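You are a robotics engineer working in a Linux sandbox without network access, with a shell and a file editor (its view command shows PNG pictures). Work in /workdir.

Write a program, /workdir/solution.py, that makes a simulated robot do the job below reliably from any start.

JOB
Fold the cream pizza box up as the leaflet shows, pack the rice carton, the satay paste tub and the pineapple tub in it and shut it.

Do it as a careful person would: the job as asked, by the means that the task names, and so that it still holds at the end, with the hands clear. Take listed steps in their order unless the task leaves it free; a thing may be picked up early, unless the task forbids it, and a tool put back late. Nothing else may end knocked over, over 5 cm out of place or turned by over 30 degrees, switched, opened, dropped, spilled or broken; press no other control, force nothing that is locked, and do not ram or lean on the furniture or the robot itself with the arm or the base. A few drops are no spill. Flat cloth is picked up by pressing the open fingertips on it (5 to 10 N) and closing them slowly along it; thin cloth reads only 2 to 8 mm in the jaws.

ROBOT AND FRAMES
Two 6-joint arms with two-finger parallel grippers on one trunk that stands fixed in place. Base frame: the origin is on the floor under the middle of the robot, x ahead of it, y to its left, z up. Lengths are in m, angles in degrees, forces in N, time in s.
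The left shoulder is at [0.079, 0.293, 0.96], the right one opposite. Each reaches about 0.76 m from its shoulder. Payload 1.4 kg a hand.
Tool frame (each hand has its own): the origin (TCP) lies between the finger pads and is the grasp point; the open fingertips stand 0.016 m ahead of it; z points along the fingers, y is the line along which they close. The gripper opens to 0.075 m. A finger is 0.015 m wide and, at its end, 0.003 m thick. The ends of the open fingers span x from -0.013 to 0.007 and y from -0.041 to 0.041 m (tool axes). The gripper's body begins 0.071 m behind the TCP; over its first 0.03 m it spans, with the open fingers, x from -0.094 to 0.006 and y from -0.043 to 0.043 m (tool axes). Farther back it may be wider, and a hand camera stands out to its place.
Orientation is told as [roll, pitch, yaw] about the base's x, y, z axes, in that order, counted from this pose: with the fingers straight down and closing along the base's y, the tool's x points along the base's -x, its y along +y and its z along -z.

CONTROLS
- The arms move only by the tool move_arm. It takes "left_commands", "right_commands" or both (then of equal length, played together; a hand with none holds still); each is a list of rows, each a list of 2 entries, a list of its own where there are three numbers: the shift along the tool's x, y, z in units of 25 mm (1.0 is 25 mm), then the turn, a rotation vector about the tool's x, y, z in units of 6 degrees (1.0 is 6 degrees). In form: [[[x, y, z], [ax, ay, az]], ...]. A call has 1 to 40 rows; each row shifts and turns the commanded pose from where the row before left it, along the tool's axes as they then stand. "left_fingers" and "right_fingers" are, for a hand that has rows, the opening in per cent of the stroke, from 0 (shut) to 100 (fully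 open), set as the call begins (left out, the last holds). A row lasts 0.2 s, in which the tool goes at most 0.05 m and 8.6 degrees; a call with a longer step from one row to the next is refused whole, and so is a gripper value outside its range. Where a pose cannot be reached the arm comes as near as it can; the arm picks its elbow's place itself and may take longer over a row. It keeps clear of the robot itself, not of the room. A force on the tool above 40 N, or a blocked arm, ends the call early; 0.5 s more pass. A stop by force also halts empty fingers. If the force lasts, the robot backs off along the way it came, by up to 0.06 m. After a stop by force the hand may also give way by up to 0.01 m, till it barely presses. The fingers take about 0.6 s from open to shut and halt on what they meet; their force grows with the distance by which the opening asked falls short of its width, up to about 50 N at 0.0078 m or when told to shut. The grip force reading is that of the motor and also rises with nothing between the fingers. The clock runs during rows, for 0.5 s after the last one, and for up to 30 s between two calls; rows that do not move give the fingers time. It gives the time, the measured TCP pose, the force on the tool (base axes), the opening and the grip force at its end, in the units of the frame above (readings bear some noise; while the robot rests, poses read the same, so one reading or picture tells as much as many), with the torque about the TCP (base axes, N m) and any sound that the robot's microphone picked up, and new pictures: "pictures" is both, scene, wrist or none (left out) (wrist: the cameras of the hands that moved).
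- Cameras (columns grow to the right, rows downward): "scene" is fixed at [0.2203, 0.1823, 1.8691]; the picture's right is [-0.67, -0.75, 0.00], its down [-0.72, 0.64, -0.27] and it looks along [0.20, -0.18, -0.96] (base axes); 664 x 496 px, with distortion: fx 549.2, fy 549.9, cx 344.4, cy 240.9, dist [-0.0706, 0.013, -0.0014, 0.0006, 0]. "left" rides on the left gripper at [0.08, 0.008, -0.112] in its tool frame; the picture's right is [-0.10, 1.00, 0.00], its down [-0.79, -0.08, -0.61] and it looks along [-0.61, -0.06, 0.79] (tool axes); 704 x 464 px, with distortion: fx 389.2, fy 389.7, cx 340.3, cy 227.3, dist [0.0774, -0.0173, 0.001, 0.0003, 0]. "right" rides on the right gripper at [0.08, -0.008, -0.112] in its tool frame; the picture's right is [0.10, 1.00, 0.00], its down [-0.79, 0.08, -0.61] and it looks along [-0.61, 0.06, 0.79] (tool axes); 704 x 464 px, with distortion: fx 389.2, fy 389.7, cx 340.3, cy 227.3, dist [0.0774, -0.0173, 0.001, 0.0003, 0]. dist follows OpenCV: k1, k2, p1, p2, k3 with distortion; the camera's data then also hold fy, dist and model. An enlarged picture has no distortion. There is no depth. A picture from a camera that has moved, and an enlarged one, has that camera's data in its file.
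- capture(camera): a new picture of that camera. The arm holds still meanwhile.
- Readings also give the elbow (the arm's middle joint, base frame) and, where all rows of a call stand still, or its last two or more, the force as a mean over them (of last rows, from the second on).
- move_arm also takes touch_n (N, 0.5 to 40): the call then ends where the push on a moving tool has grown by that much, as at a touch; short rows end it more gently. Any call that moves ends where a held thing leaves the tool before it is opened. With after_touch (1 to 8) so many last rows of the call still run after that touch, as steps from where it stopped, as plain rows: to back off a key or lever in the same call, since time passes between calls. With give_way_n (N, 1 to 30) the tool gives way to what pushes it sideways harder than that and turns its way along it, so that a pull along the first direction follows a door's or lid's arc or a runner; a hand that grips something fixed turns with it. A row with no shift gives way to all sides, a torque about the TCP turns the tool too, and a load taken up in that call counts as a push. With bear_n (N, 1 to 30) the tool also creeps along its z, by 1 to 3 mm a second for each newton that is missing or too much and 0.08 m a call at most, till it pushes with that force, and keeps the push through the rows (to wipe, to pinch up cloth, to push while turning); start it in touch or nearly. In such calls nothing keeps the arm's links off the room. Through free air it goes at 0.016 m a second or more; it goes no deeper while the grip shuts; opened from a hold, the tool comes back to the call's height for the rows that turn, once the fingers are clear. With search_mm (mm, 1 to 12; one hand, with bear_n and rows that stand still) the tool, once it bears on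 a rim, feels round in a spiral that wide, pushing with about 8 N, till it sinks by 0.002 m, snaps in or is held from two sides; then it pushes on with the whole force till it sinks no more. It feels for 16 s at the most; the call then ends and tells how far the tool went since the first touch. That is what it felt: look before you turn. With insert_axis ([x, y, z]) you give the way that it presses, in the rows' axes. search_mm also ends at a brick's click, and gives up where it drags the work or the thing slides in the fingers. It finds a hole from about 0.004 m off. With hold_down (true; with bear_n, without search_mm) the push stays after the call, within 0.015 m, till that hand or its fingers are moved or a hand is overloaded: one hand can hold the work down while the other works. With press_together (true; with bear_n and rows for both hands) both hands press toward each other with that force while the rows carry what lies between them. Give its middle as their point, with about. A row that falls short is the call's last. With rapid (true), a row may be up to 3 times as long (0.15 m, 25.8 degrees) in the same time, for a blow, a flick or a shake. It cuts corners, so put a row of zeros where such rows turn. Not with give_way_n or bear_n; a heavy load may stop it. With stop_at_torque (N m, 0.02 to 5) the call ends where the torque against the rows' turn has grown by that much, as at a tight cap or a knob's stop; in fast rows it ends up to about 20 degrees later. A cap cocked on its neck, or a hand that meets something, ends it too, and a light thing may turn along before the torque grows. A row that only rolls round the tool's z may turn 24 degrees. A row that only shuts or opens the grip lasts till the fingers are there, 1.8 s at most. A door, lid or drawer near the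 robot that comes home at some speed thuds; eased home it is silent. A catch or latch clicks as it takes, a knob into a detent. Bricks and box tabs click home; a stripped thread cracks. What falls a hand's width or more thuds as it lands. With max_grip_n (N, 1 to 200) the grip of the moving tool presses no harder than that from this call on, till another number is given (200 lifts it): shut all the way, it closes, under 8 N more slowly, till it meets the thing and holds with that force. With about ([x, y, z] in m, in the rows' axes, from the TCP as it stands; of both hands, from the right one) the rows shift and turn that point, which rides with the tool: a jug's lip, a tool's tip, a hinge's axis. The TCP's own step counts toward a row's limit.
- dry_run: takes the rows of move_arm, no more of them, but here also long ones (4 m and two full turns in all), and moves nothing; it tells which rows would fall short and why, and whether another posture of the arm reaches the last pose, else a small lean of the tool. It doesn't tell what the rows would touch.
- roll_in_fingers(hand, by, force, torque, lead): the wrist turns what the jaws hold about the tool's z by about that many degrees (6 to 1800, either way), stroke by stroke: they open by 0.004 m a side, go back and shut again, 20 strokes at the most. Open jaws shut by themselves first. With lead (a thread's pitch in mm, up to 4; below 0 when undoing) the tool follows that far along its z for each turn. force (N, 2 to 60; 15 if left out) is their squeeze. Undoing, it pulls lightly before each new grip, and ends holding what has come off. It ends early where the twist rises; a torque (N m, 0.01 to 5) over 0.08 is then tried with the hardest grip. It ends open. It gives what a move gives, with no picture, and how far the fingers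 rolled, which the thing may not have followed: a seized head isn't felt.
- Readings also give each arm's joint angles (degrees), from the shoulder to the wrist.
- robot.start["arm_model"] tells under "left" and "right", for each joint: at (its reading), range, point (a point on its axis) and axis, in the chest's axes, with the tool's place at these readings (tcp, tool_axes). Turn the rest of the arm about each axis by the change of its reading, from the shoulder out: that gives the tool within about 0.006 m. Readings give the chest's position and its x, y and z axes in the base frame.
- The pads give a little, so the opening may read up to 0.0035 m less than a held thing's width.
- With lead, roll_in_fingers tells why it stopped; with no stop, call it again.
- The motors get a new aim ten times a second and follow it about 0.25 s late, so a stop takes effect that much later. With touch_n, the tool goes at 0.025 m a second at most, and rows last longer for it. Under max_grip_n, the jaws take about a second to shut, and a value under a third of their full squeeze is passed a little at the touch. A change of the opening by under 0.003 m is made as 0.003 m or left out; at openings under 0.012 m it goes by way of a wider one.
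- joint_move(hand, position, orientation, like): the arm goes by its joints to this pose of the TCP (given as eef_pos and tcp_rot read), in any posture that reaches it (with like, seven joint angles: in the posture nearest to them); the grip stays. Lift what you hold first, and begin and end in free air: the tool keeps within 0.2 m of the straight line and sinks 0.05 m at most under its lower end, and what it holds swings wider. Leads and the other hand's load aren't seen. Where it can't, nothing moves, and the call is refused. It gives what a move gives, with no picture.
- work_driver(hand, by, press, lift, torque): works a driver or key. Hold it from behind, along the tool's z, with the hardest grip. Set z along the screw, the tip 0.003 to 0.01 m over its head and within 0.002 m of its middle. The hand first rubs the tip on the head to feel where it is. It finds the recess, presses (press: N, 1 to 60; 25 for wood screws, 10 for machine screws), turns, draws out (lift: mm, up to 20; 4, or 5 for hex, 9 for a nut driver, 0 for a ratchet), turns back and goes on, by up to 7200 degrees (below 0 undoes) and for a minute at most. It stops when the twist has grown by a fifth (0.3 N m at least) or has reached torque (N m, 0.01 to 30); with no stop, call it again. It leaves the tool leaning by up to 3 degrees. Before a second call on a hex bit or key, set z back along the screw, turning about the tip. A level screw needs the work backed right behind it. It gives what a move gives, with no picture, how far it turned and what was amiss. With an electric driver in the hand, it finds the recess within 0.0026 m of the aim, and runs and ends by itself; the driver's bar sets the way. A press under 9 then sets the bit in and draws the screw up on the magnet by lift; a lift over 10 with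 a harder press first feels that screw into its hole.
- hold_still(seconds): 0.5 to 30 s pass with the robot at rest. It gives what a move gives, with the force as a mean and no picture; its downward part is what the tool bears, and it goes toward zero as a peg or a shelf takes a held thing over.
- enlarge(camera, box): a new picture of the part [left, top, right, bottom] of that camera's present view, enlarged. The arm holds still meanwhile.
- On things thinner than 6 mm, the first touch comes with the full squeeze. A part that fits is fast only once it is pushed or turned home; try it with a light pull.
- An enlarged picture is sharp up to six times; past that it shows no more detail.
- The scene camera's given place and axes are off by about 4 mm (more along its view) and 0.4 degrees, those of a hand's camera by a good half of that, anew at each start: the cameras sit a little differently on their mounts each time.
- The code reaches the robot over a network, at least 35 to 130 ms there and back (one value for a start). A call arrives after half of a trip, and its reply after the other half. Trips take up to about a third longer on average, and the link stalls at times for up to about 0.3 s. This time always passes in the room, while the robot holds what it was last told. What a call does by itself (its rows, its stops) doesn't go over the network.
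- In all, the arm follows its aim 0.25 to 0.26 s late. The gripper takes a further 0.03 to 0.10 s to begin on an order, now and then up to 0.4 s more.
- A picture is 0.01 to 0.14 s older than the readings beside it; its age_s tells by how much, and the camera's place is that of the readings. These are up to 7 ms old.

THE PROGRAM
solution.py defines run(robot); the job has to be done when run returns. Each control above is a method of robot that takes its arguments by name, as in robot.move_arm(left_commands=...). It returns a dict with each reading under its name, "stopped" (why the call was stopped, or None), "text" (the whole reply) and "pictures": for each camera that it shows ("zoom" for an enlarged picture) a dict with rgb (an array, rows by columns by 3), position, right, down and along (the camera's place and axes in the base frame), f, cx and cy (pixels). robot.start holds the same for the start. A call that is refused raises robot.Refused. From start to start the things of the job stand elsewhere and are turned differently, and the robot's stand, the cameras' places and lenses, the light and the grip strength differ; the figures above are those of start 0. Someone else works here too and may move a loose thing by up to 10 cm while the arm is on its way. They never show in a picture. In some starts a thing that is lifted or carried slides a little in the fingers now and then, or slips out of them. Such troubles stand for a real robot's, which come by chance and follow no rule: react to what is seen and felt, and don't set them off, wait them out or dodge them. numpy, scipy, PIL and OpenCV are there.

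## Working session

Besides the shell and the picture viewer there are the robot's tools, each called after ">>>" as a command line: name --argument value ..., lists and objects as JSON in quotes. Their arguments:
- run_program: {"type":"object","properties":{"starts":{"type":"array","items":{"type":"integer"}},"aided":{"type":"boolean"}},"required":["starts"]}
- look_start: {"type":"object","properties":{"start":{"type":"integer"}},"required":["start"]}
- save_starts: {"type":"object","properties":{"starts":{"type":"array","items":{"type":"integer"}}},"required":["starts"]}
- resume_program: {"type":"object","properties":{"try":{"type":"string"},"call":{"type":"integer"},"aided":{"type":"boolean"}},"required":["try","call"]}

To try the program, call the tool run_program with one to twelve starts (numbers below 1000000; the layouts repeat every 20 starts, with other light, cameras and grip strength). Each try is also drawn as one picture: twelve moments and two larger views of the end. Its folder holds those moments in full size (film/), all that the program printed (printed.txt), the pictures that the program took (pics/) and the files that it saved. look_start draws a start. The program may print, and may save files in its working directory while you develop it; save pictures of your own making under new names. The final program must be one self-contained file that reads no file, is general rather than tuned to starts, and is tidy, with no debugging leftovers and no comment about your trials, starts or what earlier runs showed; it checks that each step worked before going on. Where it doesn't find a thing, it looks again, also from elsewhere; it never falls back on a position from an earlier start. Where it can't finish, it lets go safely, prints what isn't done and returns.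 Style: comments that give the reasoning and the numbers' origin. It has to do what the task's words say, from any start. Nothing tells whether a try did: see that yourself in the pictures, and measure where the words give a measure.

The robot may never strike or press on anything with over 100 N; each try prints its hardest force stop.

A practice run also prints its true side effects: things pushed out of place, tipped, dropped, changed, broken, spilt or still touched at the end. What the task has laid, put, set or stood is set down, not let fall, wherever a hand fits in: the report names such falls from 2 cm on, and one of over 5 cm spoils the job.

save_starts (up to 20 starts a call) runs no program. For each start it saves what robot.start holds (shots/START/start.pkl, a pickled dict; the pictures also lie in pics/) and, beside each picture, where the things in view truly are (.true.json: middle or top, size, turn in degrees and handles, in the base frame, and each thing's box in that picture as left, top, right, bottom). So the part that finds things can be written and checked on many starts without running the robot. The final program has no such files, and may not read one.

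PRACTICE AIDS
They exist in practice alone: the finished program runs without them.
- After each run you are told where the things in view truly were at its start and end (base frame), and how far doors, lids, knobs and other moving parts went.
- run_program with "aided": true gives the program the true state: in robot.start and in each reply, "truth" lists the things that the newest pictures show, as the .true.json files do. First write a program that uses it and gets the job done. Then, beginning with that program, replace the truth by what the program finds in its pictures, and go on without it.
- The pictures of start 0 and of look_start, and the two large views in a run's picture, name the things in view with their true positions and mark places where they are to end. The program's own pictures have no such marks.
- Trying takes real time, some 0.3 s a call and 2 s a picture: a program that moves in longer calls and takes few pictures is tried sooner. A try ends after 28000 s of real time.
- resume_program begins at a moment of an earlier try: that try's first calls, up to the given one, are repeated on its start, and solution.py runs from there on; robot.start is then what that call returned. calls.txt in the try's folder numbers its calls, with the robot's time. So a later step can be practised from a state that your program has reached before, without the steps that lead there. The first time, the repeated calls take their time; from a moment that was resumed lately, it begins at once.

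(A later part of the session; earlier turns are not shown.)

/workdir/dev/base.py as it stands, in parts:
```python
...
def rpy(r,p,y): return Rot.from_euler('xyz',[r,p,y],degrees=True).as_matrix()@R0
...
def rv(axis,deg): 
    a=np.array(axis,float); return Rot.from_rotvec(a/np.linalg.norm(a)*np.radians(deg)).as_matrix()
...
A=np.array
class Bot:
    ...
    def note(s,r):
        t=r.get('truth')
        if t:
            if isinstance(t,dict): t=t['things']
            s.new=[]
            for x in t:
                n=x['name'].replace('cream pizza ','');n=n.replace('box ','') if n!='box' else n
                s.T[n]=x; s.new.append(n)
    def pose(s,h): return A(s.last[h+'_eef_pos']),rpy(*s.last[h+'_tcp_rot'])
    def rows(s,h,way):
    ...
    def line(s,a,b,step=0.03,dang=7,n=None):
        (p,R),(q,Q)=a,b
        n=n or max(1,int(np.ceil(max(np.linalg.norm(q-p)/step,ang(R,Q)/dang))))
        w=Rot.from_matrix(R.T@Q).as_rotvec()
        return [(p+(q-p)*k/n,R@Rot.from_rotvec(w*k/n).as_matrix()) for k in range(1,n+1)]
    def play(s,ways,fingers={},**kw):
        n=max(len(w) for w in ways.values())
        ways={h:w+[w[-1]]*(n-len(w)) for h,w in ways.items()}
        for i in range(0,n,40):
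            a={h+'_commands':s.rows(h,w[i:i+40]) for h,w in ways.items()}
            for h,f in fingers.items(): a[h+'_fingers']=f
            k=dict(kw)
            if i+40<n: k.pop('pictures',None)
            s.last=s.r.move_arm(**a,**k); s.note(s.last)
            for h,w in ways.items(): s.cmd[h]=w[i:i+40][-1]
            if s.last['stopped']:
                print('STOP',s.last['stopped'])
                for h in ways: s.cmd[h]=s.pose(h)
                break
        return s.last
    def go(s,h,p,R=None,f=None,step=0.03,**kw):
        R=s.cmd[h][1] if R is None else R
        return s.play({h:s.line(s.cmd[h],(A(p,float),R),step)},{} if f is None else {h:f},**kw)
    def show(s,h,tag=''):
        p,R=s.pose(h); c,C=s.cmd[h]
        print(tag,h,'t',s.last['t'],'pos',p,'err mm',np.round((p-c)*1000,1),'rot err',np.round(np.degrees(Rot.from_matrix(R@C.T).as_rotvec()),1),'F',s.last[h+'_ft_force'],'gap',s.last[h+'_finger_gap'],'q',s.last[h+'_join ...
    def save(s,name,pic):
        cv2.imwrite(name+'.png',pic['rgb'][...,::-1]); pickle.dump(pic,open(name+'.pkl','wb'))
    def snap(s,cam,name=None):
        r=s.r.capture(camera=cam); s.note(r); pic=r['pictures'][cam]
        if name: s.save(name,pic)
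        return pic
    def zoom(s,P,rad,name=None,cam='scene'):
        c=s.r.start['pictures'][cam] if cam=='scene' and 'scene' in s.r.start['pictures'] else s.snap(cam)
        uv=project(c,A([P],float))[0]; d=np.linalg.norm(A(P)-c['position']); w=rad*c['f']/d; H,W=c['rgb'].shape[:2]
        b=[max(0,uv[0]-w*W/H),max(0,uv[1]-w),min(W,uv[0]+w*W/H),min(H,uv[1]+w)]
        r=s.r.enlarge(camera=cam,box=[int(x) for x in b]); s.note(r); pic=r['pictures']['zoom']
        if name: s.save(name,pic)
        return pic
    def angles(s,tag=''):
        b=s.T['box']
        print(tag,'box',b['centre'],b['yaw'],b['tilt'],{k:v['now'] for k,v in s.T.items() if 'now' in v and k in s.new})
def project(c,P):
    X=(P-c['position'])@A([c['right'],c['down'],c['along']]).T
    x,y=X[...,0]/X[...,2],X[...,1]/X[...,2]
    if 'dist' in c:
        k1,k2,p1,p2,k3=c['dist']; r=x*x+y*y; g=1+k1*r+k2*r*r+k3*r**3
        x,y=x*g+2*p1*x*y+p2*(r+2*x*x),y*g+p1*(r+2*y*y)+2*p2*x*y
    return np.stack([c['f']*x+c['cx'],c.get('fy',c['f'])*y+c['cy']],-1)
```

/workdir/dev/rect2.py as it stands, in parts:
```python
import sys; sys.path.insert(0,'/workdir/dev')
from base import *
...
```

View /workdir/v/g.png

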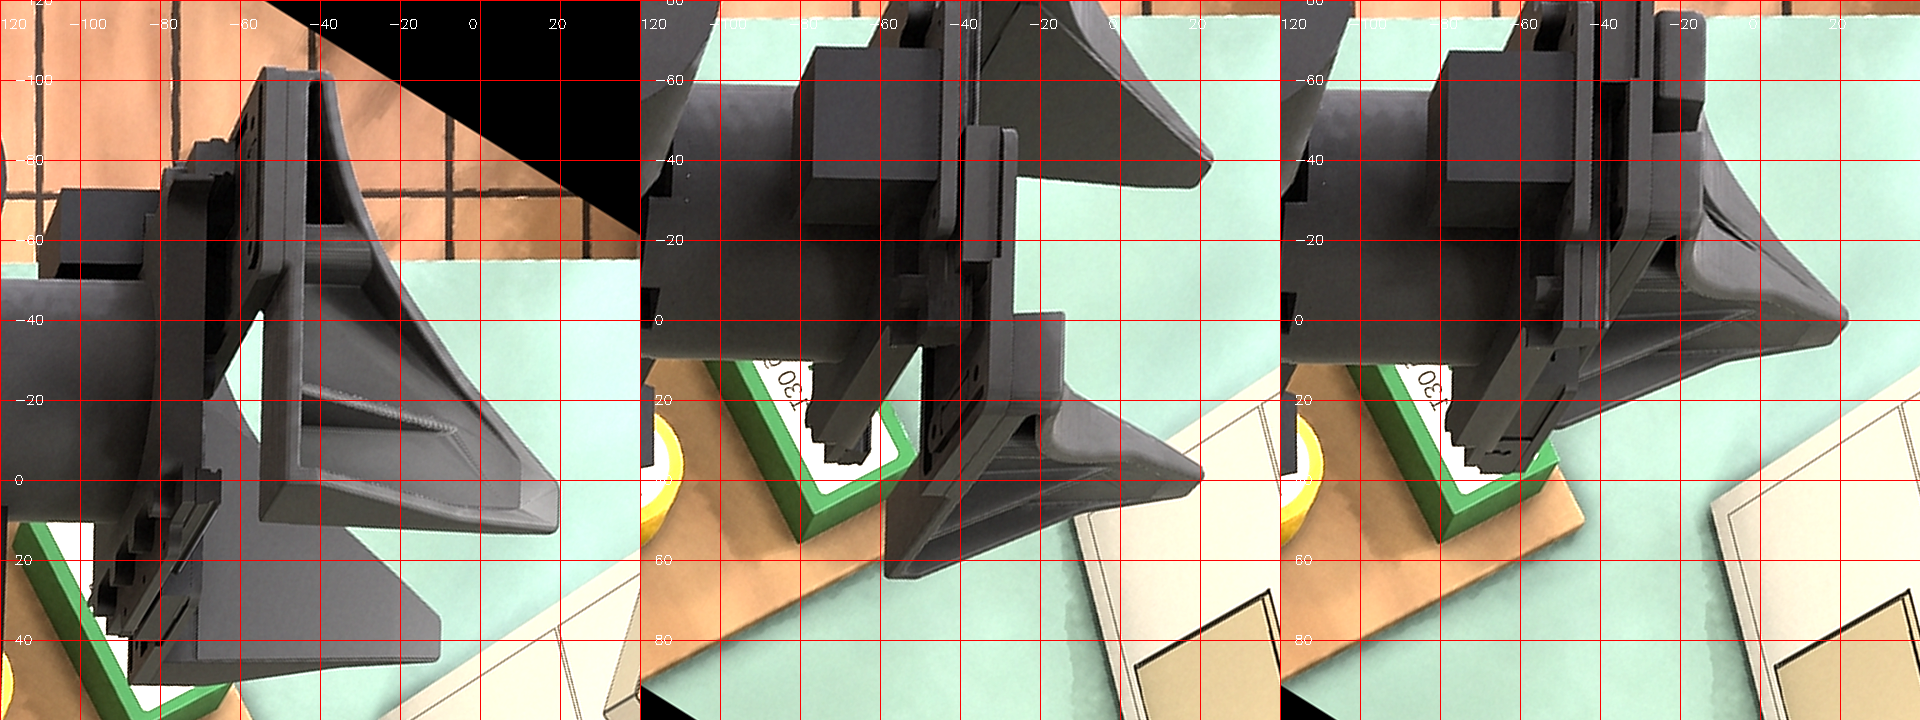

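```bash
cd /workdir; cat > dev/kin.py <<'E'
def fk_model(m,q):
    """Frames by the start's arm model; returns TCP, R (base frame, chest at z .96)."""
    R=np.eye(3); t=np.zeros(3)
    for i in range(7):
        ax=A(m['axis'][i])
        if not ax.any(): continue
        Q=rv(ax,q[i]-m['at'][i]); p=A(m['point'][i])
        t=t+R@(p-Q@p); R=R@Q
    return R@A(m['tcp'])+t+A([0,0,.96]),R@A(m['tool_axes']).T
L1,L2,L3,L4,OFF=0.264,0.2522,0.074,0.1665,0.0437
def ik(h,p,R):
    """joint angles (6) as the robot reads them, margin (deg, m), and link points"""
    sg=1 if h=='left' else -1
    B=A([0.06,0.3*sg,0.96]); W=p-OFF*R[:,0]-L4*R[:,2]
    az=np.arctan2(W[1]-B[1],W[0]-B[0]); r=A([np.cos(az),np.sin(az),0]); n=A([-r[1],r[0],0]); z=R[:,2]
    side=np.arcsin(np.clip(z@n,-1,1)); pit=np.arctan2(z@r,-z[2])   # pit: 0 down, + outward
    u=np.sin(pit)*r+A([0,0,-np.cos(pit)]); a5=np.cos(pit)*r+A([0,0,np.sin(pit)])
    J4=W-L3*u; S=B+0.02*r; d=J4-S; dr,dz=d@r,d[2]; D=np.hypot(dr,dz)
    reach=L1+L2-D; Dc=min(D,L1+L2-1e-6)
    al=np.arccos(np.clip((L1*L1+Dc*Dc-L2*L2)/(2*L1*Dc),-1,1)); q2=np.pi/2-np.arctan2(dz,dr)-al
    E=S+L1*(np.sin(q2)*r+A([0,0,np.cos(q2)])); f=J4-E; fa=np.arctan2(f@r,f[2])
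    q3=np.degrees(fa-q2)+13.76; q4=180-np.degrees(pit)-np.degrees(q2)-q3
    q6=np.degrees(np.arctan2(np.cross(-a5,R[:,0])@(-z),-a5@R[:,0]))
    q=A([-sg*np.degrees(az),np.degrees(q2),q3,q4,90+sg*np.degrees(side),sg*q6])
    lo=A([-148,-88,2,-88,2,-118]); hi=A([173,118,175,88,178,118])
    return q,min((q-lo).min(),(hi-q).min()),reach,(S,E,J4,W)
E
cat > /tmp/t.py <<'E'
import sys; sys.path.insert(0,'/workdir/dev')
exec(open('/workdir/dev/base.py').read()); exec(open('/workdir/dev/kin.py').read())
print(ik('left',A([0.3522,0.1796,0.9539]),rpy(-.3,-.2,0))[:3],[19.6, 18.6, 0.0, 88.8, 72.3, 89.8, 19.6])
print(ik('left',A([0.2466,0.452,0.9992]),rpy(.7,.2,.2))[:3],[-33.0, 0.8, 0.0, 99.5, 79.5, 90.7, -32.8])
print(ik('right',A([0.5496,-0.1007,1.2018]),rpy(0,-90,0))[:3],[31.5, 7.6, 0.0, 90.3, -7.3, 121.2, 0.3])
print(ik('right',A([0.55,-0.0985,1.1985]),rpy(0,-90,0)@rv([0,0,1],90))[:3],[26.0, 3.3, 0.0, 106.0, -19.1, 116.0, 89.6])
s=pickle.load(open('/workdir/shots/0/start.pkl','rb'))
for h in ('left','right'):
  for q in ([10,40,0,70,30,60,50],[-20,60,0,50,-30,130,-80]):
    p,R=fk_model(s['arm_model'][h],q); print(h,q,ik(h,p,R)[0])
E
python3 /tmp/t.py
cat > dev/top.py <<'E'
import sys; sys.path.insert(0,'/workdir/dev')
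from base import *
ims=[]
for i in range(20):
    p=pickle.load(open(f'/workdir/shots/{i}/start.pkl','rb'))['pictures']['scene']
    Y,X=np.meshgrid(np.arange(0.7,-0.55,-1/320),np.arange(0.95,0.0,-1/320))
    uv=project(p,np.stack([X,Y,X*0+0.74],-1)).astype(np.float32)
    im=cv2.remap(p['rgb'][...,::-1].copy(),uv[...,0],uv[...,1],cv2.INTER_LINEAR)
    for x in (0.2,0.4,0.6): cv2.line(im,(0,int((0.95-x)*320)),(400,int((0.95-x)*320)),(255,255,0))
    for y in (-0.3,0,0.3): cv2.line(im,(int((0.7-y)*320),0),(int((0.7-y)*320),400),(255,255,0))
    cv2.putText(im,str(i),(5,25),0,0.8,(0,0,255),2); ims.append(im)
cv2.imwrite('/workdir/v/top.png',np.vstack([np.hstack(ims[k:k+5]) for k in range(0,20,5)]))
E
python3 dev/top.py
```

```text
(array([19.6192, 18.5313, 88.8123, 72.3674, 89.7846, 19.6192]), np.float64(15.632647298883072), np.float64(0.10675130079711276)) [19.6, 18.6, 0.0, 88.8, 72.3, 89.8, 19.6]
(array([-33.0314,   0.7395,  99.4843,  79.5647,  90.6966, -32.834 ]), np.float64(8.435279967208317), np.float64(0.13774416755509872)) [-33.0, 0.8, 0.0, 99.5, 79.5, 90.7, -32.8]
(array([ 31.6678,   7.5191,  90.8327,  -8.3518, 121.6678,   0.    ]), np.float64(56.33218330676867), np.float64(0.11235459929261293)) [31.5, 7.6, 0.0, 90.3, -7.3, 121.2, 0.3]
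(array([ 26.0026,   3.2538, 106.2121, -19.4659, 116.0026,  90.    ]), np.float64(28.0), np.float64(0.15898355324704133)) [26.0, 3.3, 0.0, 106.0, -19.1, 116.0, 89.6]
left [10, 40, 0, 70, 30, 60, 50] [10.009  39.9253 70.1033 29.9631 60.002  50.0077]
left [-20, 60, 0, 50, -30, 130, -80] [-20.0012  59.8851  50.2623 -30.153  129.9949 -79.9953]
right [10, 40, 0, 70, 30, 60, 50] [10.0099 39.9375 70.0776 29.9842 60.0087 50.0081]
right [-20, 60, 0, 50, -30, 130, -80] [-20.0103  59.8856  50.2551 -30.1356 129.9892 -79.9975]
```

View /workdir/v/top.png

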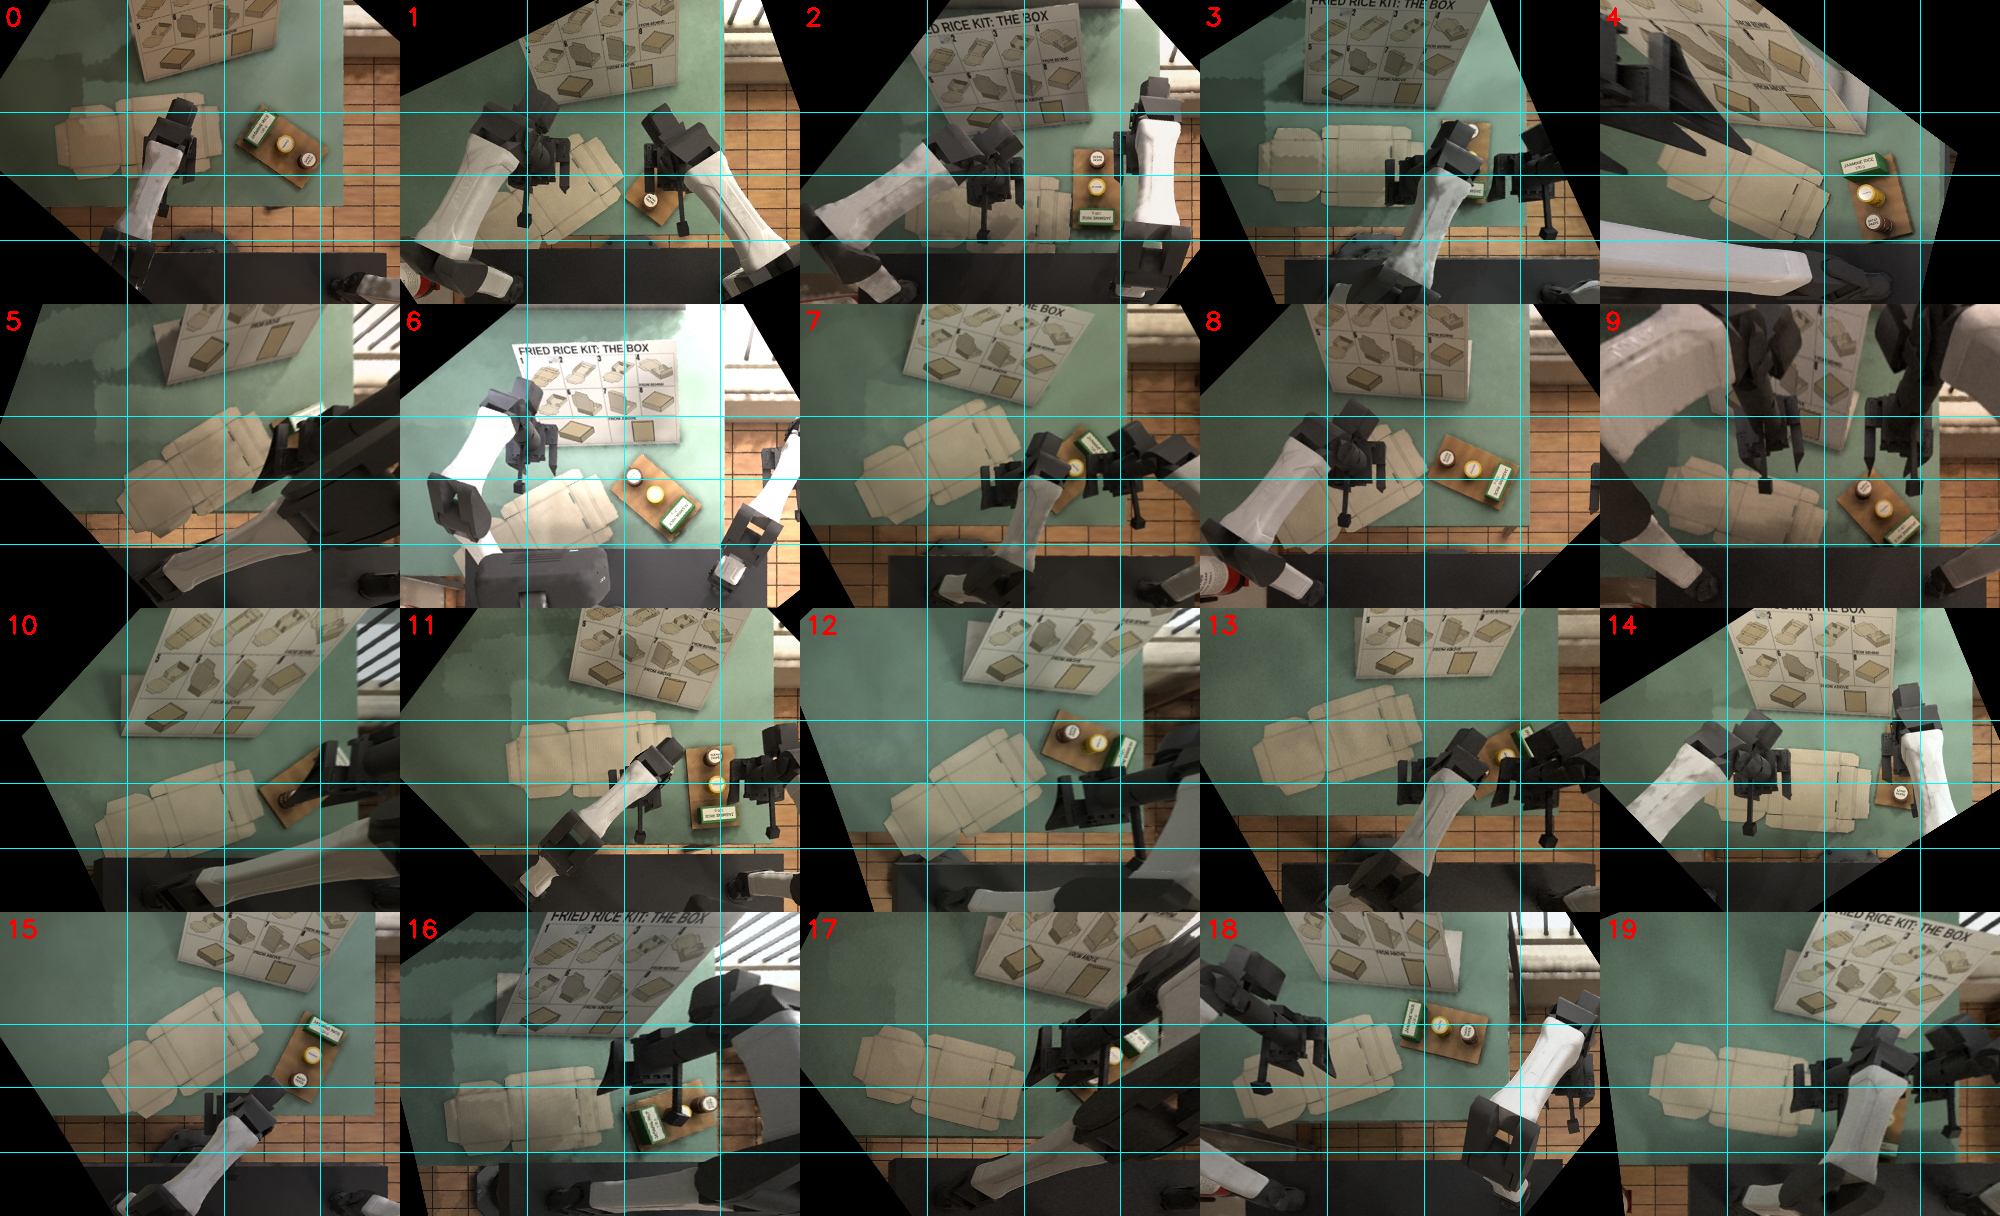

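```bash
cd /workdir; cat >> dev/base.py <<'E'
def unit(v): v=A(v,float); return v/np.linalg.norm(v)
def tool(z,xh):
    z=unit(z); x=unit(A(xh,float)-z*(z@A(xh,float))); return np.stack([x,np.cross(z,x),z],1)
UP=A([0,0,1.])
class Frame:
    def __init__(s,c,yaw):
        s.c=A([c[0],c[1],0.74]); s.R=rv(UP,yaw); s.ex,s.ey=s.R[:,0],s.R[:,1]; s.yaw=yaw
    def P(s,x,y,z=0): return s.c+s.R@A([x,y,z])/1000
    def inv(s,p): return np.round(s.R.T@(p-s.c)*1000,1)
def sind(a): return np.sin(np.radians(a))
def cosd(a): return np.cos(np.radians(a))
E
cat > dev/e2.py <<'E'
def run(robot):
    b=Bot(robot); F=Frame(b.T['box']['centre'],b.T['box']['yaw'])
    def at(P,R,tip): return P-R@A(tip)
    tipL=[0,0,.016]
    RL=tool(unit([0.35,-0.1,-1]),[-0.5,1,0])
    b.go('left',at(F.P(25,50,60),RL,tipL),RL,0)
    for z in (20,10,5,0,-5,-10,-15,-20):
        b.go('left',at(F.P(25,50,z),RL,tipL)); b.show('left',str(z))
    b.zoom(F.P(0,0,20),0.13,'a0'); b.angles()
    t=25
    RR=tool(F.ex*sind(t)-UP*cosd(t),-F.ey); tip=[0,.0375,.016]
    b.go('right',at(F.P(-150,-30,120),RR,tip),RR,100)
    for z in (30,10,5,0,-4):
        b.go('right',at(F.P(-145,-30,z),RR,tip)); b.show('right',str(z))
    b.zoom(F.P(-100,-20,20),0.08,'a1'); b.snap('right','r1')
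    for x in (-130,-122,-114):
        b.go('right',at(F.P(x,-30,-3),RR,tip)); b.show('right',str(x))
    b.snap('right','r2'); b.angles()
    for a in (15,30,45,60,75,90,110):
        r=33
        b.go('right',at(F.P(-81.5-r*cosd(a),-30,r*sind(a)),RR,tip),step=0.004,pictures='both'); b.show('right',str(a)); b.angles()
        b.save(f'r3_{a}',b.last['pictures']['right'])
    p,R=b.cmd['right']
    b.go('right',p-F.ex*0.06+UP*0.02,pictures='both'); b.angles()
    for k in range(3):
        robot.hold_still(seconds=3); b.snap('right'); b.angles()
E
cat dev/base.py dev/kin.py dev/e2.py > solution.py
```

```text
(no output)
```

>>> run_program --starts '[11]' --aided true

```text
start 11: the program ran to its end; ended at 40 s after 36 calls; force stops 0; side effects: kit box is still touched; picture: runs/004_start11/film.png
truly, at the start (base frame, m): cream pizza box middle [0.484, 0.032, 0.742], turned 5.0 degrees; rice carton middle [0.291, -0.282, 0.764], turned 95.0 degrees; cream pizza box inside top [0.483, 0.034, 0.743], turned 5.0 degrees; satay paste tub middle [0.464, -0.268, 0.765], turned 95.0 degrees; pineapple tub middle [0.379, -0.275, 0.765], turned 95.0 degrees; cream pizza box left side middle [0.38, 0.023, 0.742], turned to -0.0 degrees (shut 90.0, open 0.0); rice kit board middle [0.379, -0.275, 0.744], turned 95.0 degrees; cream pizza box left back ear middle [0.37, 0.131, 0.742], turned to -0.0 degrees (shut 90.0, open 0.0); cream pizza box left front ear middle [0.39, -0.088, 0.742], turned to 0.0 degrees (shut 90.0, open 0.0); cream pizza box back wall middle [0.474, 0.141, 0.742], turned to -0.0 degrees (shut 90.0, open 0.0); cream pizza box left lid wing middle [0.37, 0.239, 0.741], turned to 0.0 degrees (shut 90.0, open 0.0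); cream pizza box front wall middle [0.493, -0.077, 0.742], turned to -0.0 degrees (shut 90.0, open 0.0); cream pizza box wall top middle [0.496, -0.102, 0.742], turned to 0.0 degrees (shut 90.0, open 0.0); cream pizza box inner wall middle [0.498, -0.128, 0.742], turned to 0.0 degrees (shut 90.0, open 0.0); cream pizza box lid middle [0.465, 0.245, 0.741], turned to 0.0 degrees (shut 90.0, open 0.0); cream pizza box right side middle [0.587, 0.042, 0.742], turned to -0.0 degrees (shut 90.0, open 0.0)
truly, at the end (base frame, m): cream pizza box middle [0.487, 0.031, 0.741], turned 5.0 degrees; rice carton middle [0.291, -0.282, 0.764], turned 95.0 degrees; cream pizza box inside top [0.487, 0.033, 0.743], turned 5.0 degrees; satay paste tub middle [0.464, -0.268, 0.765], turned 95.0 degrees; pineapple tub middle [0.379, -0.275, 0.765], turned 95.0 degrees; cream pizza box back wall middle [0.477, 0.14, 0.741], turned to 0.1 degrees (shut 90.0, open 0.0); cream pizza box right back ear middle [0.581, 0.148, 0.742], turned to 0.0 degrees (shut 90.0, open 0.0); cream pizza box right side middle [0.591, 0.04, 0.741], turned to 0.0 degrees (shut 90.0, open 0.0); cream pizza box left back ear middle [0.374, 0.13, 0.742], turned to 0.0 degrees (shut 90.0, open 0.0); cream pizza box left side middle [0.383, 0.022, 0.742], turned to 0.1 degrees (shut 90.0, open 0.0); cream pizza box lid middle [0.468, 0.243, 0.742], turned to -0.0 degrees (shut 90.0, open 0.0); cream pizza box front wall middle [0.497, -0.078, 0.742], turned to 0.0 degrees (shut 90.0, open 0.0); cream pizza box right lid wing middle [0.562, 0.255, 0.742], turned to 0.0 degrees (shut 90.0, open 0.0); cream pizza box right front ear middle [0.6, -0.071, 0.742], turned to -0.0 degrees (shut 90.0, open 0.0);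 cream pizza box wall top middle [0.499, -0.104, 0.742], turned to -0.0 degrees (shut 90.0, open 0.0); cream pizza box left lid wing middle [0.374, 0.238, 0.742], turned to -0.0 degrees (shut 90.0, open 0.0)
truly, parts that move: cream pizza box left side turns from 90 (shut) to 0 (open) degrees: -0 at the start, -0 to 0.1 on the way, 0.1 at the end; cream pizza box left back ear turns from 90 (shut) to 0 (open) degrees: -0 at the start, -0 to -0 on the way, 0 at the end; cream pizza box left front ear turns from 90 (shut) to 0 (open) degrees: 0 at the start, 0 to 0 on the way, -0 at the end; cream pizza box back wall turns from 90 (shut) to 0 (open) degrees: -0 at the start, -0 to 0.1 on the way, 0.1 at the end; cream pizza box left lid wing turns from 90 (shut) to 0 (open) degrees: 0 at the start, 0 to 0 on the way, -0 at the end; cream pizza box front wall turns from 90 (shut) to 0 (open) degrees: -0 at the start, -0 to 0.1 on the way, 0 at the end; cream pizza box wall top turns from 90 (shut) to 0 (open) degrees: 0 at the start, 0 to 0 on the way, -0 at the end; cream pizza box inner wall turns from 90 (shut) to 0 (open) degrees: 0 at the start, 0 to 0 on the way, 0 at the end
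ck wall': 0.1, 'left lid wing': -0.0, 'front wall': 0.0, 'wall top': -0.0, 'lid': -0.0, 'right side': 0.0, 'right back ear': 0.0, 'right lid wing': 0.0, 'right front ear': -0.0}
75 right t 25.6 pos [ 0.3778 -0.0487  0.9344] err mm [-46.2 -45.3 132.2] rot err [  2.6   2.5 -13.3] F [-0.9, -1.6, -1.3] gap 0.0749 q [48.8, 24.0, 0.0, 88.7, 52.6, 107.3, -34.6]
 box [0.486, 0.031, 0.741] 5.0 0 {'left side': 0.1, 'left back ear': 0.0, 'back wall': 0.1, 'left lid wing': -0.0, 'front wall': 0.0, 'wall top': -0.0, 'lid': -0.0, 'right side': 0.0, 'right back ear': 0.0, 'right lid wing': 0.0, 'right front ear': -0.0}
90 right t 26.9 pos [ 0.3866 -0.0492  0.9358] err mm [-45.9 -46.6 132.5] rot err [  2.7   2.4 -13.2] F [-2.5, -1.8, -1.0] gap 0.0749 q [47.8, 25.1, 0.0, 87.0, 53.0, 107.1, -35.6]
 box [0.486, 0.031, 0.741] 5.0 0 {'left side': 0.1, 'left back ear': 0.0, 'back wall': 0.1, 'left lid wing': -0.0, 'front wall': 0.0, 'wall top': -0.0, 'lid': -0.0, 'right side': 0.0, 'right back ear': 0.0, 'right lid wing': 0.0, 'right front ear': -0.0}
110 right t 27.9 pos [ 0.3869 -0.0496  0.9363] err mm [-56.9 -48.  134.9] rot err [  2.6   2.4 -13.3] F [-0.5, -1.1, 0.7] gap 0.0749 q [47.7, 25.0, 0.0, 87.0, 53.0, 107.1, -35.7]
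 box [0.486, 0.031, 0.741] 5.0 0 {'left side': 0.1, 'left back ear': 0.0, 'back wall': 0.1, 'left lid wing': -0.0, 'front wall': 0.0, 'wall top': -0.0, 'lid': -0.0, 'right side': 0.0, 'right back ear': 0.0, 'right lid wing': 0.0, 'right front ear': -0.0}
 box [0.487, 0.031, 0.741] 5.0 0 {'left side': 0.1, 'left back ear': 0.0, 'back wall': 0.1, 'left lid wing': -0.0, 'front wall': 0.0, 'wall top': -0.0, 'lid': -0.0, 'right side': 0.0, 'right back ear': 0.0, 'right lid wing': 0.0, 'right front ear': -0.0}
 box [0.487, 0.031, 0.741] 5.0 0 {'left side': 0.1, 'left back ear': 0.0, 'back wall': 0.1, 'left lid wing': -0.0, 'front wall': 0.0, 'wall top': -0.0, 'lid': -0.0, 'right side': 0.0, 'right back ear': 0.0, 'right lid wing': 0.0, 'right front ear': -0.0}
 box [0.487, 0.031, 0.741] 5.0 0 {'left side': 0.1, 'left back ear': 0.0, 'back wall': 0.1, 'left lid wing': -0.0, 'front wall': 0.0, 'wall top': -0.0, 'lid': -0.0, 'right side': 0.0, 'right back ear': 0.0, 'right lid wing': 0.0, 'right front ear': -0.0}
 box [0.487, 0.031, 0.741] 5.0 0 {'left side': 0.1, 'left back ear': 0.0, 'back wall': 0.1, 'left lid wing': -0.0, 'front wall': 0.0, 'wall top': -0.0, 'lid': -0.0, 'right side': 0.0, 'right back ear': 0.0, 'right lid wing': 0.0, 'right front ear': -0.0}
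```

```bash
cd /workdir; cut -c1-200 runs/004_start11/printed.txt | head -24; cd runs/004_start11; python3 -c "
import cv2,numpy as np
ims=[cv2.resize(cv2.imread(n),(664,498)) for n in ['a0.png','a1.png','film/11_40s.png']]
cv2.imwrite('/workdir/v/g.png',np.hstack(ims))"; ls film
```

```text
20 left t 3.6 pos [0.499  0.0847 0.7794] err mm [-0.3 -0.8  4.4] rot err [ 0.1 -0.6  0.5] F [0.1, -1.3, 1.2] gap 0.0 q [30.9, 48.9, 0.0, 83.0, 28.4, 95.6, -34.8]
10 left t 4.4 pos [0.4987 0.0847 0.7691] err mm [-0.6 -0.8  4.1] rot err [ 0.2 -0.5  0.5] F [0.2, -0.3, 0.1] gap 0.0 q [31.0, 50.0, 0.0, 83.5, 26.9, 95.7, -34.8]
5 left t 5.2 pos [0.499  0.0846 0.7649] err mm [-0.3 -0.9  4.9] rot err [ 0.1 -0.6  0.4] F [-1.0, 0.6, 0.0] gap 0.0 q [31.0, 50.5, 0.0, 83.7, 26.1, 95.7, -34.8]
0 left t 6.0 pos [0.4992 0.085  0.7637] err mm [-0.1 -0.5  8.7] rot err [ 0.1 -0.6  0.4] F [-1.6, -0.5, 2.3] gap 0.0 q [30.9, 50.7, 0.0, 83.7, 25.9, 95.6, -34.9]
-5 left t 6.8 pos [0.4991 0.0848 0.7635] err mm [-0.2 -0.7 13.5] rot err [ 0.1 -0.6  0.4] F [-2.4, 1.2, 4.2] gap 0.0 q [31.0, 50.7, 0.0, 83.7, 25.8, 95.7, -34.9]
-10 left t 7.6 pos [0.5002 0.0841 0.763 ] err mm [ 0.9 -1.4 18. ] rot err [ 0.1 -0.8  0.4] F [-2.7, 1.6, 7.1] gap 0.0 q [31.0, 50.8, 0.0, 83.5, 25.7, 95.7, -34.8]
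-15 left t 8.4 pos [0.5004 0.0839 0.7628] err mm [ 1.1 -1.6 22.8] rot err [ 0.1 -0.8  0.4] F [-3.8, 0.7, 9.7] gap 0.0 q [31.0, 50.9, 0.0, 83.6, 25.6, 95.7, -34.8]
-20 left t 9.2 pos [0.5007 0.0837 0.7624] err mm [ 1.4 -1.8 27.4] rot err [ 0.1 -0.9  0.5] F [-4.6, 2.4, 10.5] gap 0.0 q [31.0, 51.0, 0.0, 83.5, 25.5, 95.7, -34.8]
 box [0.486, 0.031, 0.741] 5.0 0 {'left side': 0.1, 'left back ear': 0.0, 'back wall': 0.1, 'left lid wing': -0.0, 'front wall': 0.0, 'wall top': -0.0, 'lid': -0.1, 'right side': 0.0, 'right back ear'
30 right t 13.4 pos [ 0.3528 -0.0452  0.9027] err mm [-16.5 -37.  102.4] rot err [  2.6   3.3 -13.2] F [0.5, -0.9, 1.0] gap 0.0749 q [51.7, 23.2, 0.0, 97.0, 46.5, 107.4, -31.6]
10 right t 14.2 pos [ 0.3527 -0.0441  0.9025] err mm [-16.6 -35.9 122.2] rot err [  2.7   3.2 -13.1] F [-2.2, -1.9, 0.5] gap 0.0749 q [51.8, 23.3, 0.0, 97.0, 46.2, 107.4, -31.6]
5 right t 15.0 pos [ 0.3529 -0.0442  0.9026] err mm [-16.4 -36.  127.3] rot err [  2.7   3.2 -13.1] F [-0.2, -0.1, 0.4] gap 0.0749 q [51.8, 23.3, 0.0, 97.0, 46.2, 107.4, -31.6]
0 right t 15.8 pos [ 0.3529 -0.0442  0.9026] err mm [-16.4 -36.  132.3] rot err [  2.7   3.2 -13.1] F [1.2, -0.6, 0.5] gap 0.0749 q [51.8, 23.3, 0.0, 97.0, 46.2, 107.4, -31.6]
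-4 right t 16.6 pos [ 0.3528 -0.0442  0.9026] err mm [-16.5 -36.  136.3] rot err [  2.7   3.2 -13.1] F [0.5, -0.3, 0.4] gap 0.0749 q [51.8, 23.3, 0.0, 97.0, 46.2, 107.4, -31.6]
-130 right t 17.7 pos [ 0.3528 -0.0442  0.9026] err mm [-31.4 -37.4 135.3] rot err [  2.7   3.2 -13.1] F [0.1, -1.0, 0.4] gap 0.0749 q [51.8, 23.3, 0.0, 97.0, 46.2, 107.4, -31.6]
-122 right t 18.4 pos [ 0.3528 -0.0442  0.9026] err mm [-39.4 -38.1 135.3] rot err [  2.7   3.2 -13.1] F [0.3, -0.5, -0.2] gap 0.0749 q [51.8, 23.3, 0.0, 97.0, 46.2, 107.4, -31.6]
-114 right t 19.2 pos [ 0.3528 -0.0442  0.9025] err mm [-47.4 -38.8 135.2] rot err [  2.7   3.2 -13.1] F [0.6, -0.8, 0.4] gap 0.0749 q [51.8, 23.3, 0.0, 97.0, 46.2, 107.4, -31.6]
 box [0.486, 0.031, 0.741] 5.0 0 {'left side': 0.1, 'left back ear': 0.0, 'left front ear': -0.0, 'back wall': 0.1, 'front wall': 0.0, 'wall top': -0.0, 'lid': -0.1, 'right side': 0.0, 'right back ear
15 right t 20.7 pos [ 0.3528 -0.0439  0.9081] err mm [-48.  -38.5 129.2] rot err [  2.4   3.3 -13.1] F [-0.4, -0.7, -1.2] gap 0.0749 q [51.8, 23.2, 0.0, 95.7, 48.0, 107.4, -31.6]
 box [0.486, 0.031, 0.741] 5.0 0 {'left side': 0.1, 'left back ear': 0.0, 'left front ear': -0.0, 'back wall': 0.1, 'front wall': 0.0, 'wall top': -0.0, 'lid': -0.1, 'right side': 0.0, 'right back ear
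30 right t 21.9 pos [ 0.3556 -0.0444  0.915 ] err mm [-48.5 -39.3 128.2] rot err [  2.3   3.4 -13.1] F [0.2, -0.2, -1.0] gap 0.0749 q [51.4, 23.3, 0.0, 94.1, 49.6, 107.4, -31.9]
 box [0.486, 0.031, 0.741] 5.0 0 {'left side': 0.1, 'left back ear': 0.0, 'left front ear': -0.0, 'back wall': 0.1, 'front wall': 0.0, 'wall top': -0.0, 'lid': -0.1, 'right side': 0.0, 'right back ear
45 right t 23.2 pos [ 0.3612 -0.0458  0.9223] err mm [-48.1 -41.2 128.6] rot err [  2.3   3.2 -13.2] F [-0.3, 0.2, -0.3] gap 0.0749 q [50.7, 23.3, 0.0, 92.4, 50.8, 107.4, -32.6]
 box [0.486, 0.031, 0.741] 5.0 0 {'left side': 0.1, 'left back ear': 0.0, 'back wall': 0.1, 'left lid wing': -0.0, 'front wall': 0.0, 'wall top': -0.0, 'lid': -0.1, 'right side': 0.0, 'right back ear'
00_0s.png
01_5s.png
02_13s.png
03_21s.png
04_22s.png
05_23s.png
06_24s.png
07_26s.png
08_27s.png
09_29s.png
10_36s.png
11_40s.png
```

View /workdir/v/g.png

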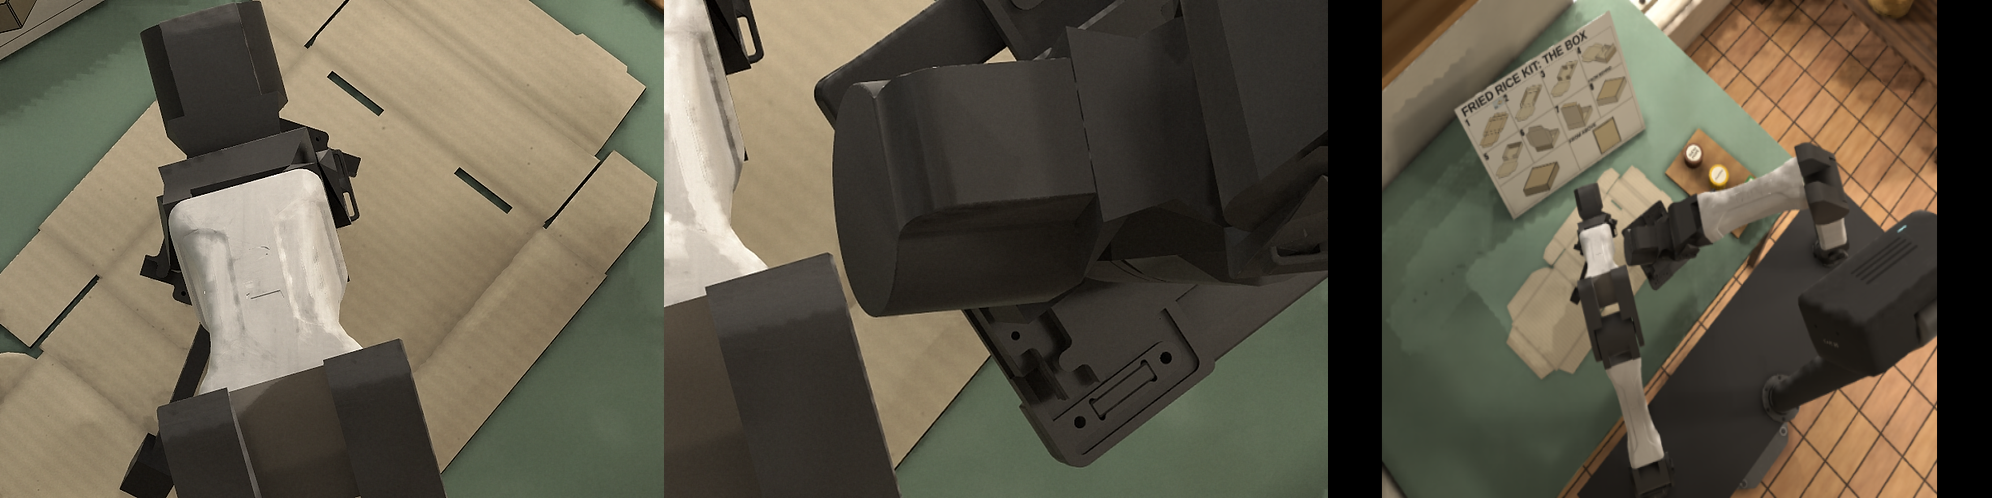

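```bash
cd /workdir; python3 - <<'E'
s=open('dev/base.py').read()
s=s.replace("""            s.last=s.r.move_arm(**a,**k); s.note(s.last)
""","""            s.last=s.r.move_arm(**a,**k); s.note(s.last); s.extra()
""")
s=s.replace("    def pose(s,h)","""    def extra(s):
        for l in s.last['text'].split('\\n'):
            if not l.startswith(('t:','left_','right_','chest','left joints allow','right joints allow')): print('   >>',l)
    def pose(s,h)""")
s=s.replace("""{k:v['now'] for k,v in s.T.items() if 'now' in v and k in s.new})""","""' '.join(f"{''.join(w[0] for w in k.split()).upper()}={v['now']:.0f}" for k,v in s.T.items() if 'now' in v and k in s.new and abs(v['now'])>0.6))""")
s=s.replace("""'rot err',np.round(np.degrees(Rot.from_matrix(R@C.T).as_rotvec()),1),'F',s.last[h+'_ft_force'],'gap',s.last[h+'_finger_gap'],'q',s.last[h+'_joint angles'])""","""'rot',np.round(np.degrees(Rot.from_matrix(R@C.T).as_rotvec()),1),'F',s.last[h+'_ft_force'],'gap',s.last[h+'_finger_gap'])""")
open('dev/base.py','w').write(s)
s=open('dev/e2.py').read()
s=s.replace("RL=tool(unit([0.35,-0.1,-1]),[-0.5,1,0])","RL=tool(unit([0.3,-0.6,-1]),[-0.5,1,0])").replace("F.P(25,50,","F.P(10,70,").replace("(20,10,5,0,-5,-10,-15,-20)","(5,-25)").replace("    b.zoom(F.P(0,0,20),0.13,'a0'); b.angles()\n","").replace(",-30,",",-50,")
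s=s.replace("t=25","t=20").replace("(30,10,5,0,-4)","(20,0,-6)")
open('dev/e2.py','w').write(s)
E
cat dev/base.py dev/kin.py dev/e2.py > solution.py
cat > dev/mont.py <<'E'
import sys,cv2,numpy as np,glob,os
# mont.py DIR cols width names...
d=sys.argv[1]; d=sorted(glob.glob('/workdir/runs/*'))[-1] if d=='last' else (glob.glob(f'/workdir/runs/{d}*')[0] if not os.path.isdir(d) else d)
cols=int(sys.argv[2]); w=int(sys.argv[3]); ims=[]
for n in sys.argv[4:]:
    for f in sorted(glob.glob(f'{d}/{n}.png'),key=os.path.getmtime):
        im=cv2.imread(f); g=im.mean(); 
        if g<90: im=(255*(im/255.)**(np.log(.37)/np.log(g/255))).astype(np.uint8)
        im=cv2.resize(im,(w,int(w*0.7)),interpolation=cv2.INTER_AREA); cv2.putText(im,os.path.basename(f)[:-4],(4,16),0,0.55,(0,0,255),2); ims.append(im)
while len(ims)%cols: ims.append(ims[0]*0)
cv2.imwrite('/workdir/v/g.png',np.vstack([np.hstack(ims[k:k+cols]) for k in range(0,len(ims),cols)]))
E
```

```text
(no output)
```

>>> run_program --starts '[11]' --aided true

```text
start 11: the program ran to its end; ended at 35 s after 27 calls; force stops 0; side effects: kit box is still touched; picture: runs/005_start11/film.png
truly, at the start (base frame, m): cream pizza box middle [0.484, 0.032, 0.742], turned 5.0 degrees; rice carton middle [0.291, -0.282, 0.764], turned 95.0 degrees; cream pizza box inside top [0.483, 0.034, 0.743], turned 5.0 degrees; satay paste tub middle [0.464, -0.268, 0.765], turned 95.0 degrees; pineapple tub middle [0.379, -0.275, 0.765], turned 95.0 degrees; cream pizza box left side middle [0.38, 0.023, 0.742], turned to -0.0 degrees (shut 90.0, open 0.0); rice kit board middle [0.379, -0.275, 0.744], turned 95.0 degrees; cream pizza box left back ear middle [0.37, 0.131, 0.742], turned to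 -0.0 degrees (shut 90.0, open 0.0); cream pizza box left front ear middle [0.39, -0.088, 0.742], turned to 0.0 degrees (shut 90.0, open 0.0); cream pizza box back wall middle [0.474, 0.141, 0.742], turned to -0.0 degrees (shut 90.0, open 0.0); cream pizza box left lid wing middle [0.37, 0.239, 0.741], turned to 0.0 degrees (shut 90.0, open 0.0); cream pizza box front wall middle [0.493, -0.077, 0.742], turned to -0.0 degrees (shut 90.0, open 0.0); cream pizza box wall top middle [0.496, -0.102, 0.742], turned to 0.0 degrees (shut 90.0, open 0.0); cream pizza box inner wall middle [0.498, -0.128, 0.742], turned to 0.0 degrees (shut 90.0, open 0.0); cream pizza box lid middle [0.465, 0.245, 0.741], turned to 0.0 degrees (shut 90.0, open 0.0); cream pizza box right side middle [0.587, 0.042, 0.742], turned to -0.0 degrees (shut 90.0, open 0.0)
truly, at the end (base frame, m): cream pizza box middle [0.495, 0.025, 0.741], turned 5.0 degrees; rice carton middle [0.291, -0.282, 0.764], turned 95.0 degrees; cream pizza box inside top [0.495, 0.027, 0.743], turned 5.0 degrees; satay paste tub middle [0.464, -0.268, 0.765], turned 95.0 degrees; pineapple tub middle [0.379, -0.275, 0.765], turned 95.0 degrees; cream pizza box back wall middle [0.486, 0.134, 0.741], turned to 0.1 degrees (shut 90.0, open 0.0); cream pizza box left side middle [0.391, 0.017, 0.742], turned to 0.1 degrees (shut 90.0, open 0.0); cream pizza box right back ear middle [0.59, 0.142, 0.742], turned to 0.1 degrees (shut 90.0, open 0.0); cream pizza box left front ear middle [0.4, -0.094, 0.742], turned to -0.0 degrees (shut 90.0, open 0.0); cream pizza box left back ear middle [0.382, 0.125, 0.742], turned to 0.2 degrees (shut 90.0, open 0.0); cream pizza box right side middle [0.599, 0.034, 0.742], turned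 to 0.1 degrees (shut 90.0, open 0.0); cream pizza box lid middle [0.478, 0.238, 0.742], turned to -0.1 degrees (shut 90.0, open 0.0); cream pizza box front wall middle [0.503, -0.083, 0.742], turned to 0.0 degrees (shut 90.0, open 0.0); cream pizza box right lid wing middle [0.571, 0.249, 0.742], turned to -0.0 degrees (shut 90.0, open 0.0); cream pizza box left lid wing middle [0.383, 0.233, 0.742], turned to 0.0 degrees (shut 90.0, open 0.0); cream pizza box wall top middle [0.506, -0.109, 0.742], turned to -0.0 degrees (shut 90.0, open 0.0)
truly, parts that move: cream pizza box left side turns from 90 (shut) to 0 (open) degrees: -0 at the start, -0 to 0.1 on the way, 0.1 at the end; cream pizza box left back ear turns from 90 (shut) to 0 (open) degrees: -0 at the start, -0 to 0.2 on the way, 0.2 at the end; cream pizza box left front ear turns from 90 (shut) to 0 (open) degrees: 0 at the start, 0 to 0 on the way, -0 at the end; cream pizza box back wall turns from 90 (shut) to 0 (open) degrees: -0 at the start, -0 to 0.1 on the way, 0.1 at the end; cream pizza box left lid wing turns from 90 (shut) to 0 (open) degrees: 0 at the start, 0 to 0 on the way, 0 at the end; cream pizza box front wall turns from 90 (shut) to 0 (open) degrees: -0 at the start, -0 to -0 on the way, 0 at the end; cream pizza box wall top turns from 90 (shut) to 0 (open) degrees: 0 at the start, 0 to 0 on the way, -0 at the end; cream pizza box inner wall turns from 90 (shut) to 0 (open) degrees: 0 at the start, 0 to 0 on the way, -0 at the end
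5 left t 3.8 pos [0.484  0.1087 0.7618] err mm [ 0.1 -1.9  3.5] rot [ 0.1 -0.4  0.1] F [0.9, -1.2, 1.1] gap 0.0
-25 left t 4.8 pos [0.4946 0.1034 0.7569] err mm [10.7 -7.2 28.6] rot [-2.4 -2.3 -0.3] F [-3.9, 2.8, 9.2] gap 0.0
20 right t 9.6 pos [ 0.374  -0.0269  0.7909] err mm [0.4 1.  3. ] rot [ 0.1 -0.1 -0.2] F [-0.4, 0.4, 0.3] gap 0.0749
0 right t 10.4 pos [ 0.3732 -0.0277  0.7707] err mm [-0.4  0.2  2.8] rot [-0.   0.  -0.3] F [-1.7, -0.8, 1.0] gap 0.0749
-6 right t 11.2 pos [ 0.3738 -0.0265  0.7651] err mm [0.2 1.4 3.2] rot [ 0.2 -0.1 -0.2] F [-0.6, -0.4, 1.3] gap 0.0749
-130 right t 12.3 pos [ 0.3877 -0.0268  0.7665] err mm [-0.8 -0.3  1.6] rot [ 0.  -0.3 -0.3] F [-1.8, -0.6, 0.1] gap 0.0749
-122 right t 13.1 pos [ 0.3958 -0.0258  0.767 ] err mm [-0.7  0.   2.1] rot [ 0.  -0.4 -0.3] F [-0.3, -1.0, -0.2] gap 0.0749
-114 right t 13.9 pos [ 0.4032 -0.0244  0.7668] err mm [-1.2  0.8  1.9] rot [ 0.  -0.4 -0.2] F [0.2, -0.8, 1.2] gap 0.0749
 box [0.494, 0.026, 0.741] 5.0 0 
15 right t 15.2 pos [ 0.4027 -0.026   0.7723] err mm [-2.4 -0.9 -4.1] rot [-0.6  0.1 -0.2] F [-0.5, -1.0, -0.8] gap 0.0749
 box [0.494, 0.026, 0.741] 5.0 0 
30 right t 16.5 pos [ 0.4069 -0.0262  0.7805] err mm [-1.5 -1.4 -3.9] rot [-0.6  0.  -0.3] F [-1.3, 1.2, -0.2] gap 0.0749
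 box [0.494, 0.026, 0.741] 5.0 0 
45 right t 17.7 pos [ 0.4124 -0.0256  0.7871] err mm [-1.2 -1.2 -4.1] rot [-0.7 -0.1 -0.3] F [-0.3, -0.6, -0.2] gap 0.0749
 box [0.494, 0.026, 0.741] 5.0 0 
60 right t 18.9 pos [ 0.4181 -0.0245  0.7927] err mm [-2.3 -0.7 -3.7] rot [-0.6 -0.1 -0.3] F [0.6, -0.4, -0.5] gap 0.0749
 box [0.494, 0.026, 0.741] 5.0 0 
75 right t 20.2 pos [ 0.4298 -0.0229  0.8014] err mm [1.5 0.2 1.7] rot [-0.  -0.6 -0.3] F [-0.8, 0.0, 0.3] gap 0.0749
 box [0.494, 0.026, 0.741] 5.0 0 
90 right t 21.4 pos [ 0.4373 -0.0219  0.8033] err mm [0.5 0.4 2.4] rot [-0.1 -0.6 -0.3] F [-1.7, -2.0, 0.1] gap 0.0749
 box [0.494, 0.026, 0.741] 5.0 0 
110 right t 22.6 pos [ 0.4494 -0.022   0.8005] err mm [ 1.3 -0.7  1.6] rot [-0.2 -0.5 -0.3] F [-1.3, -0.3, 0.0] gap 0.0749
 box [0.494, 0.026, 0.741] 5.0 0 
 box [0.494, 0.026, 0.741] 5.0 0 
 box [0.494, 0.026, 0.741] 5.0 0 
 box [0.495, 0.026, 0.741] 5.0 0 
 box [0.495, 0.025, 0.741] 5.0 0
```

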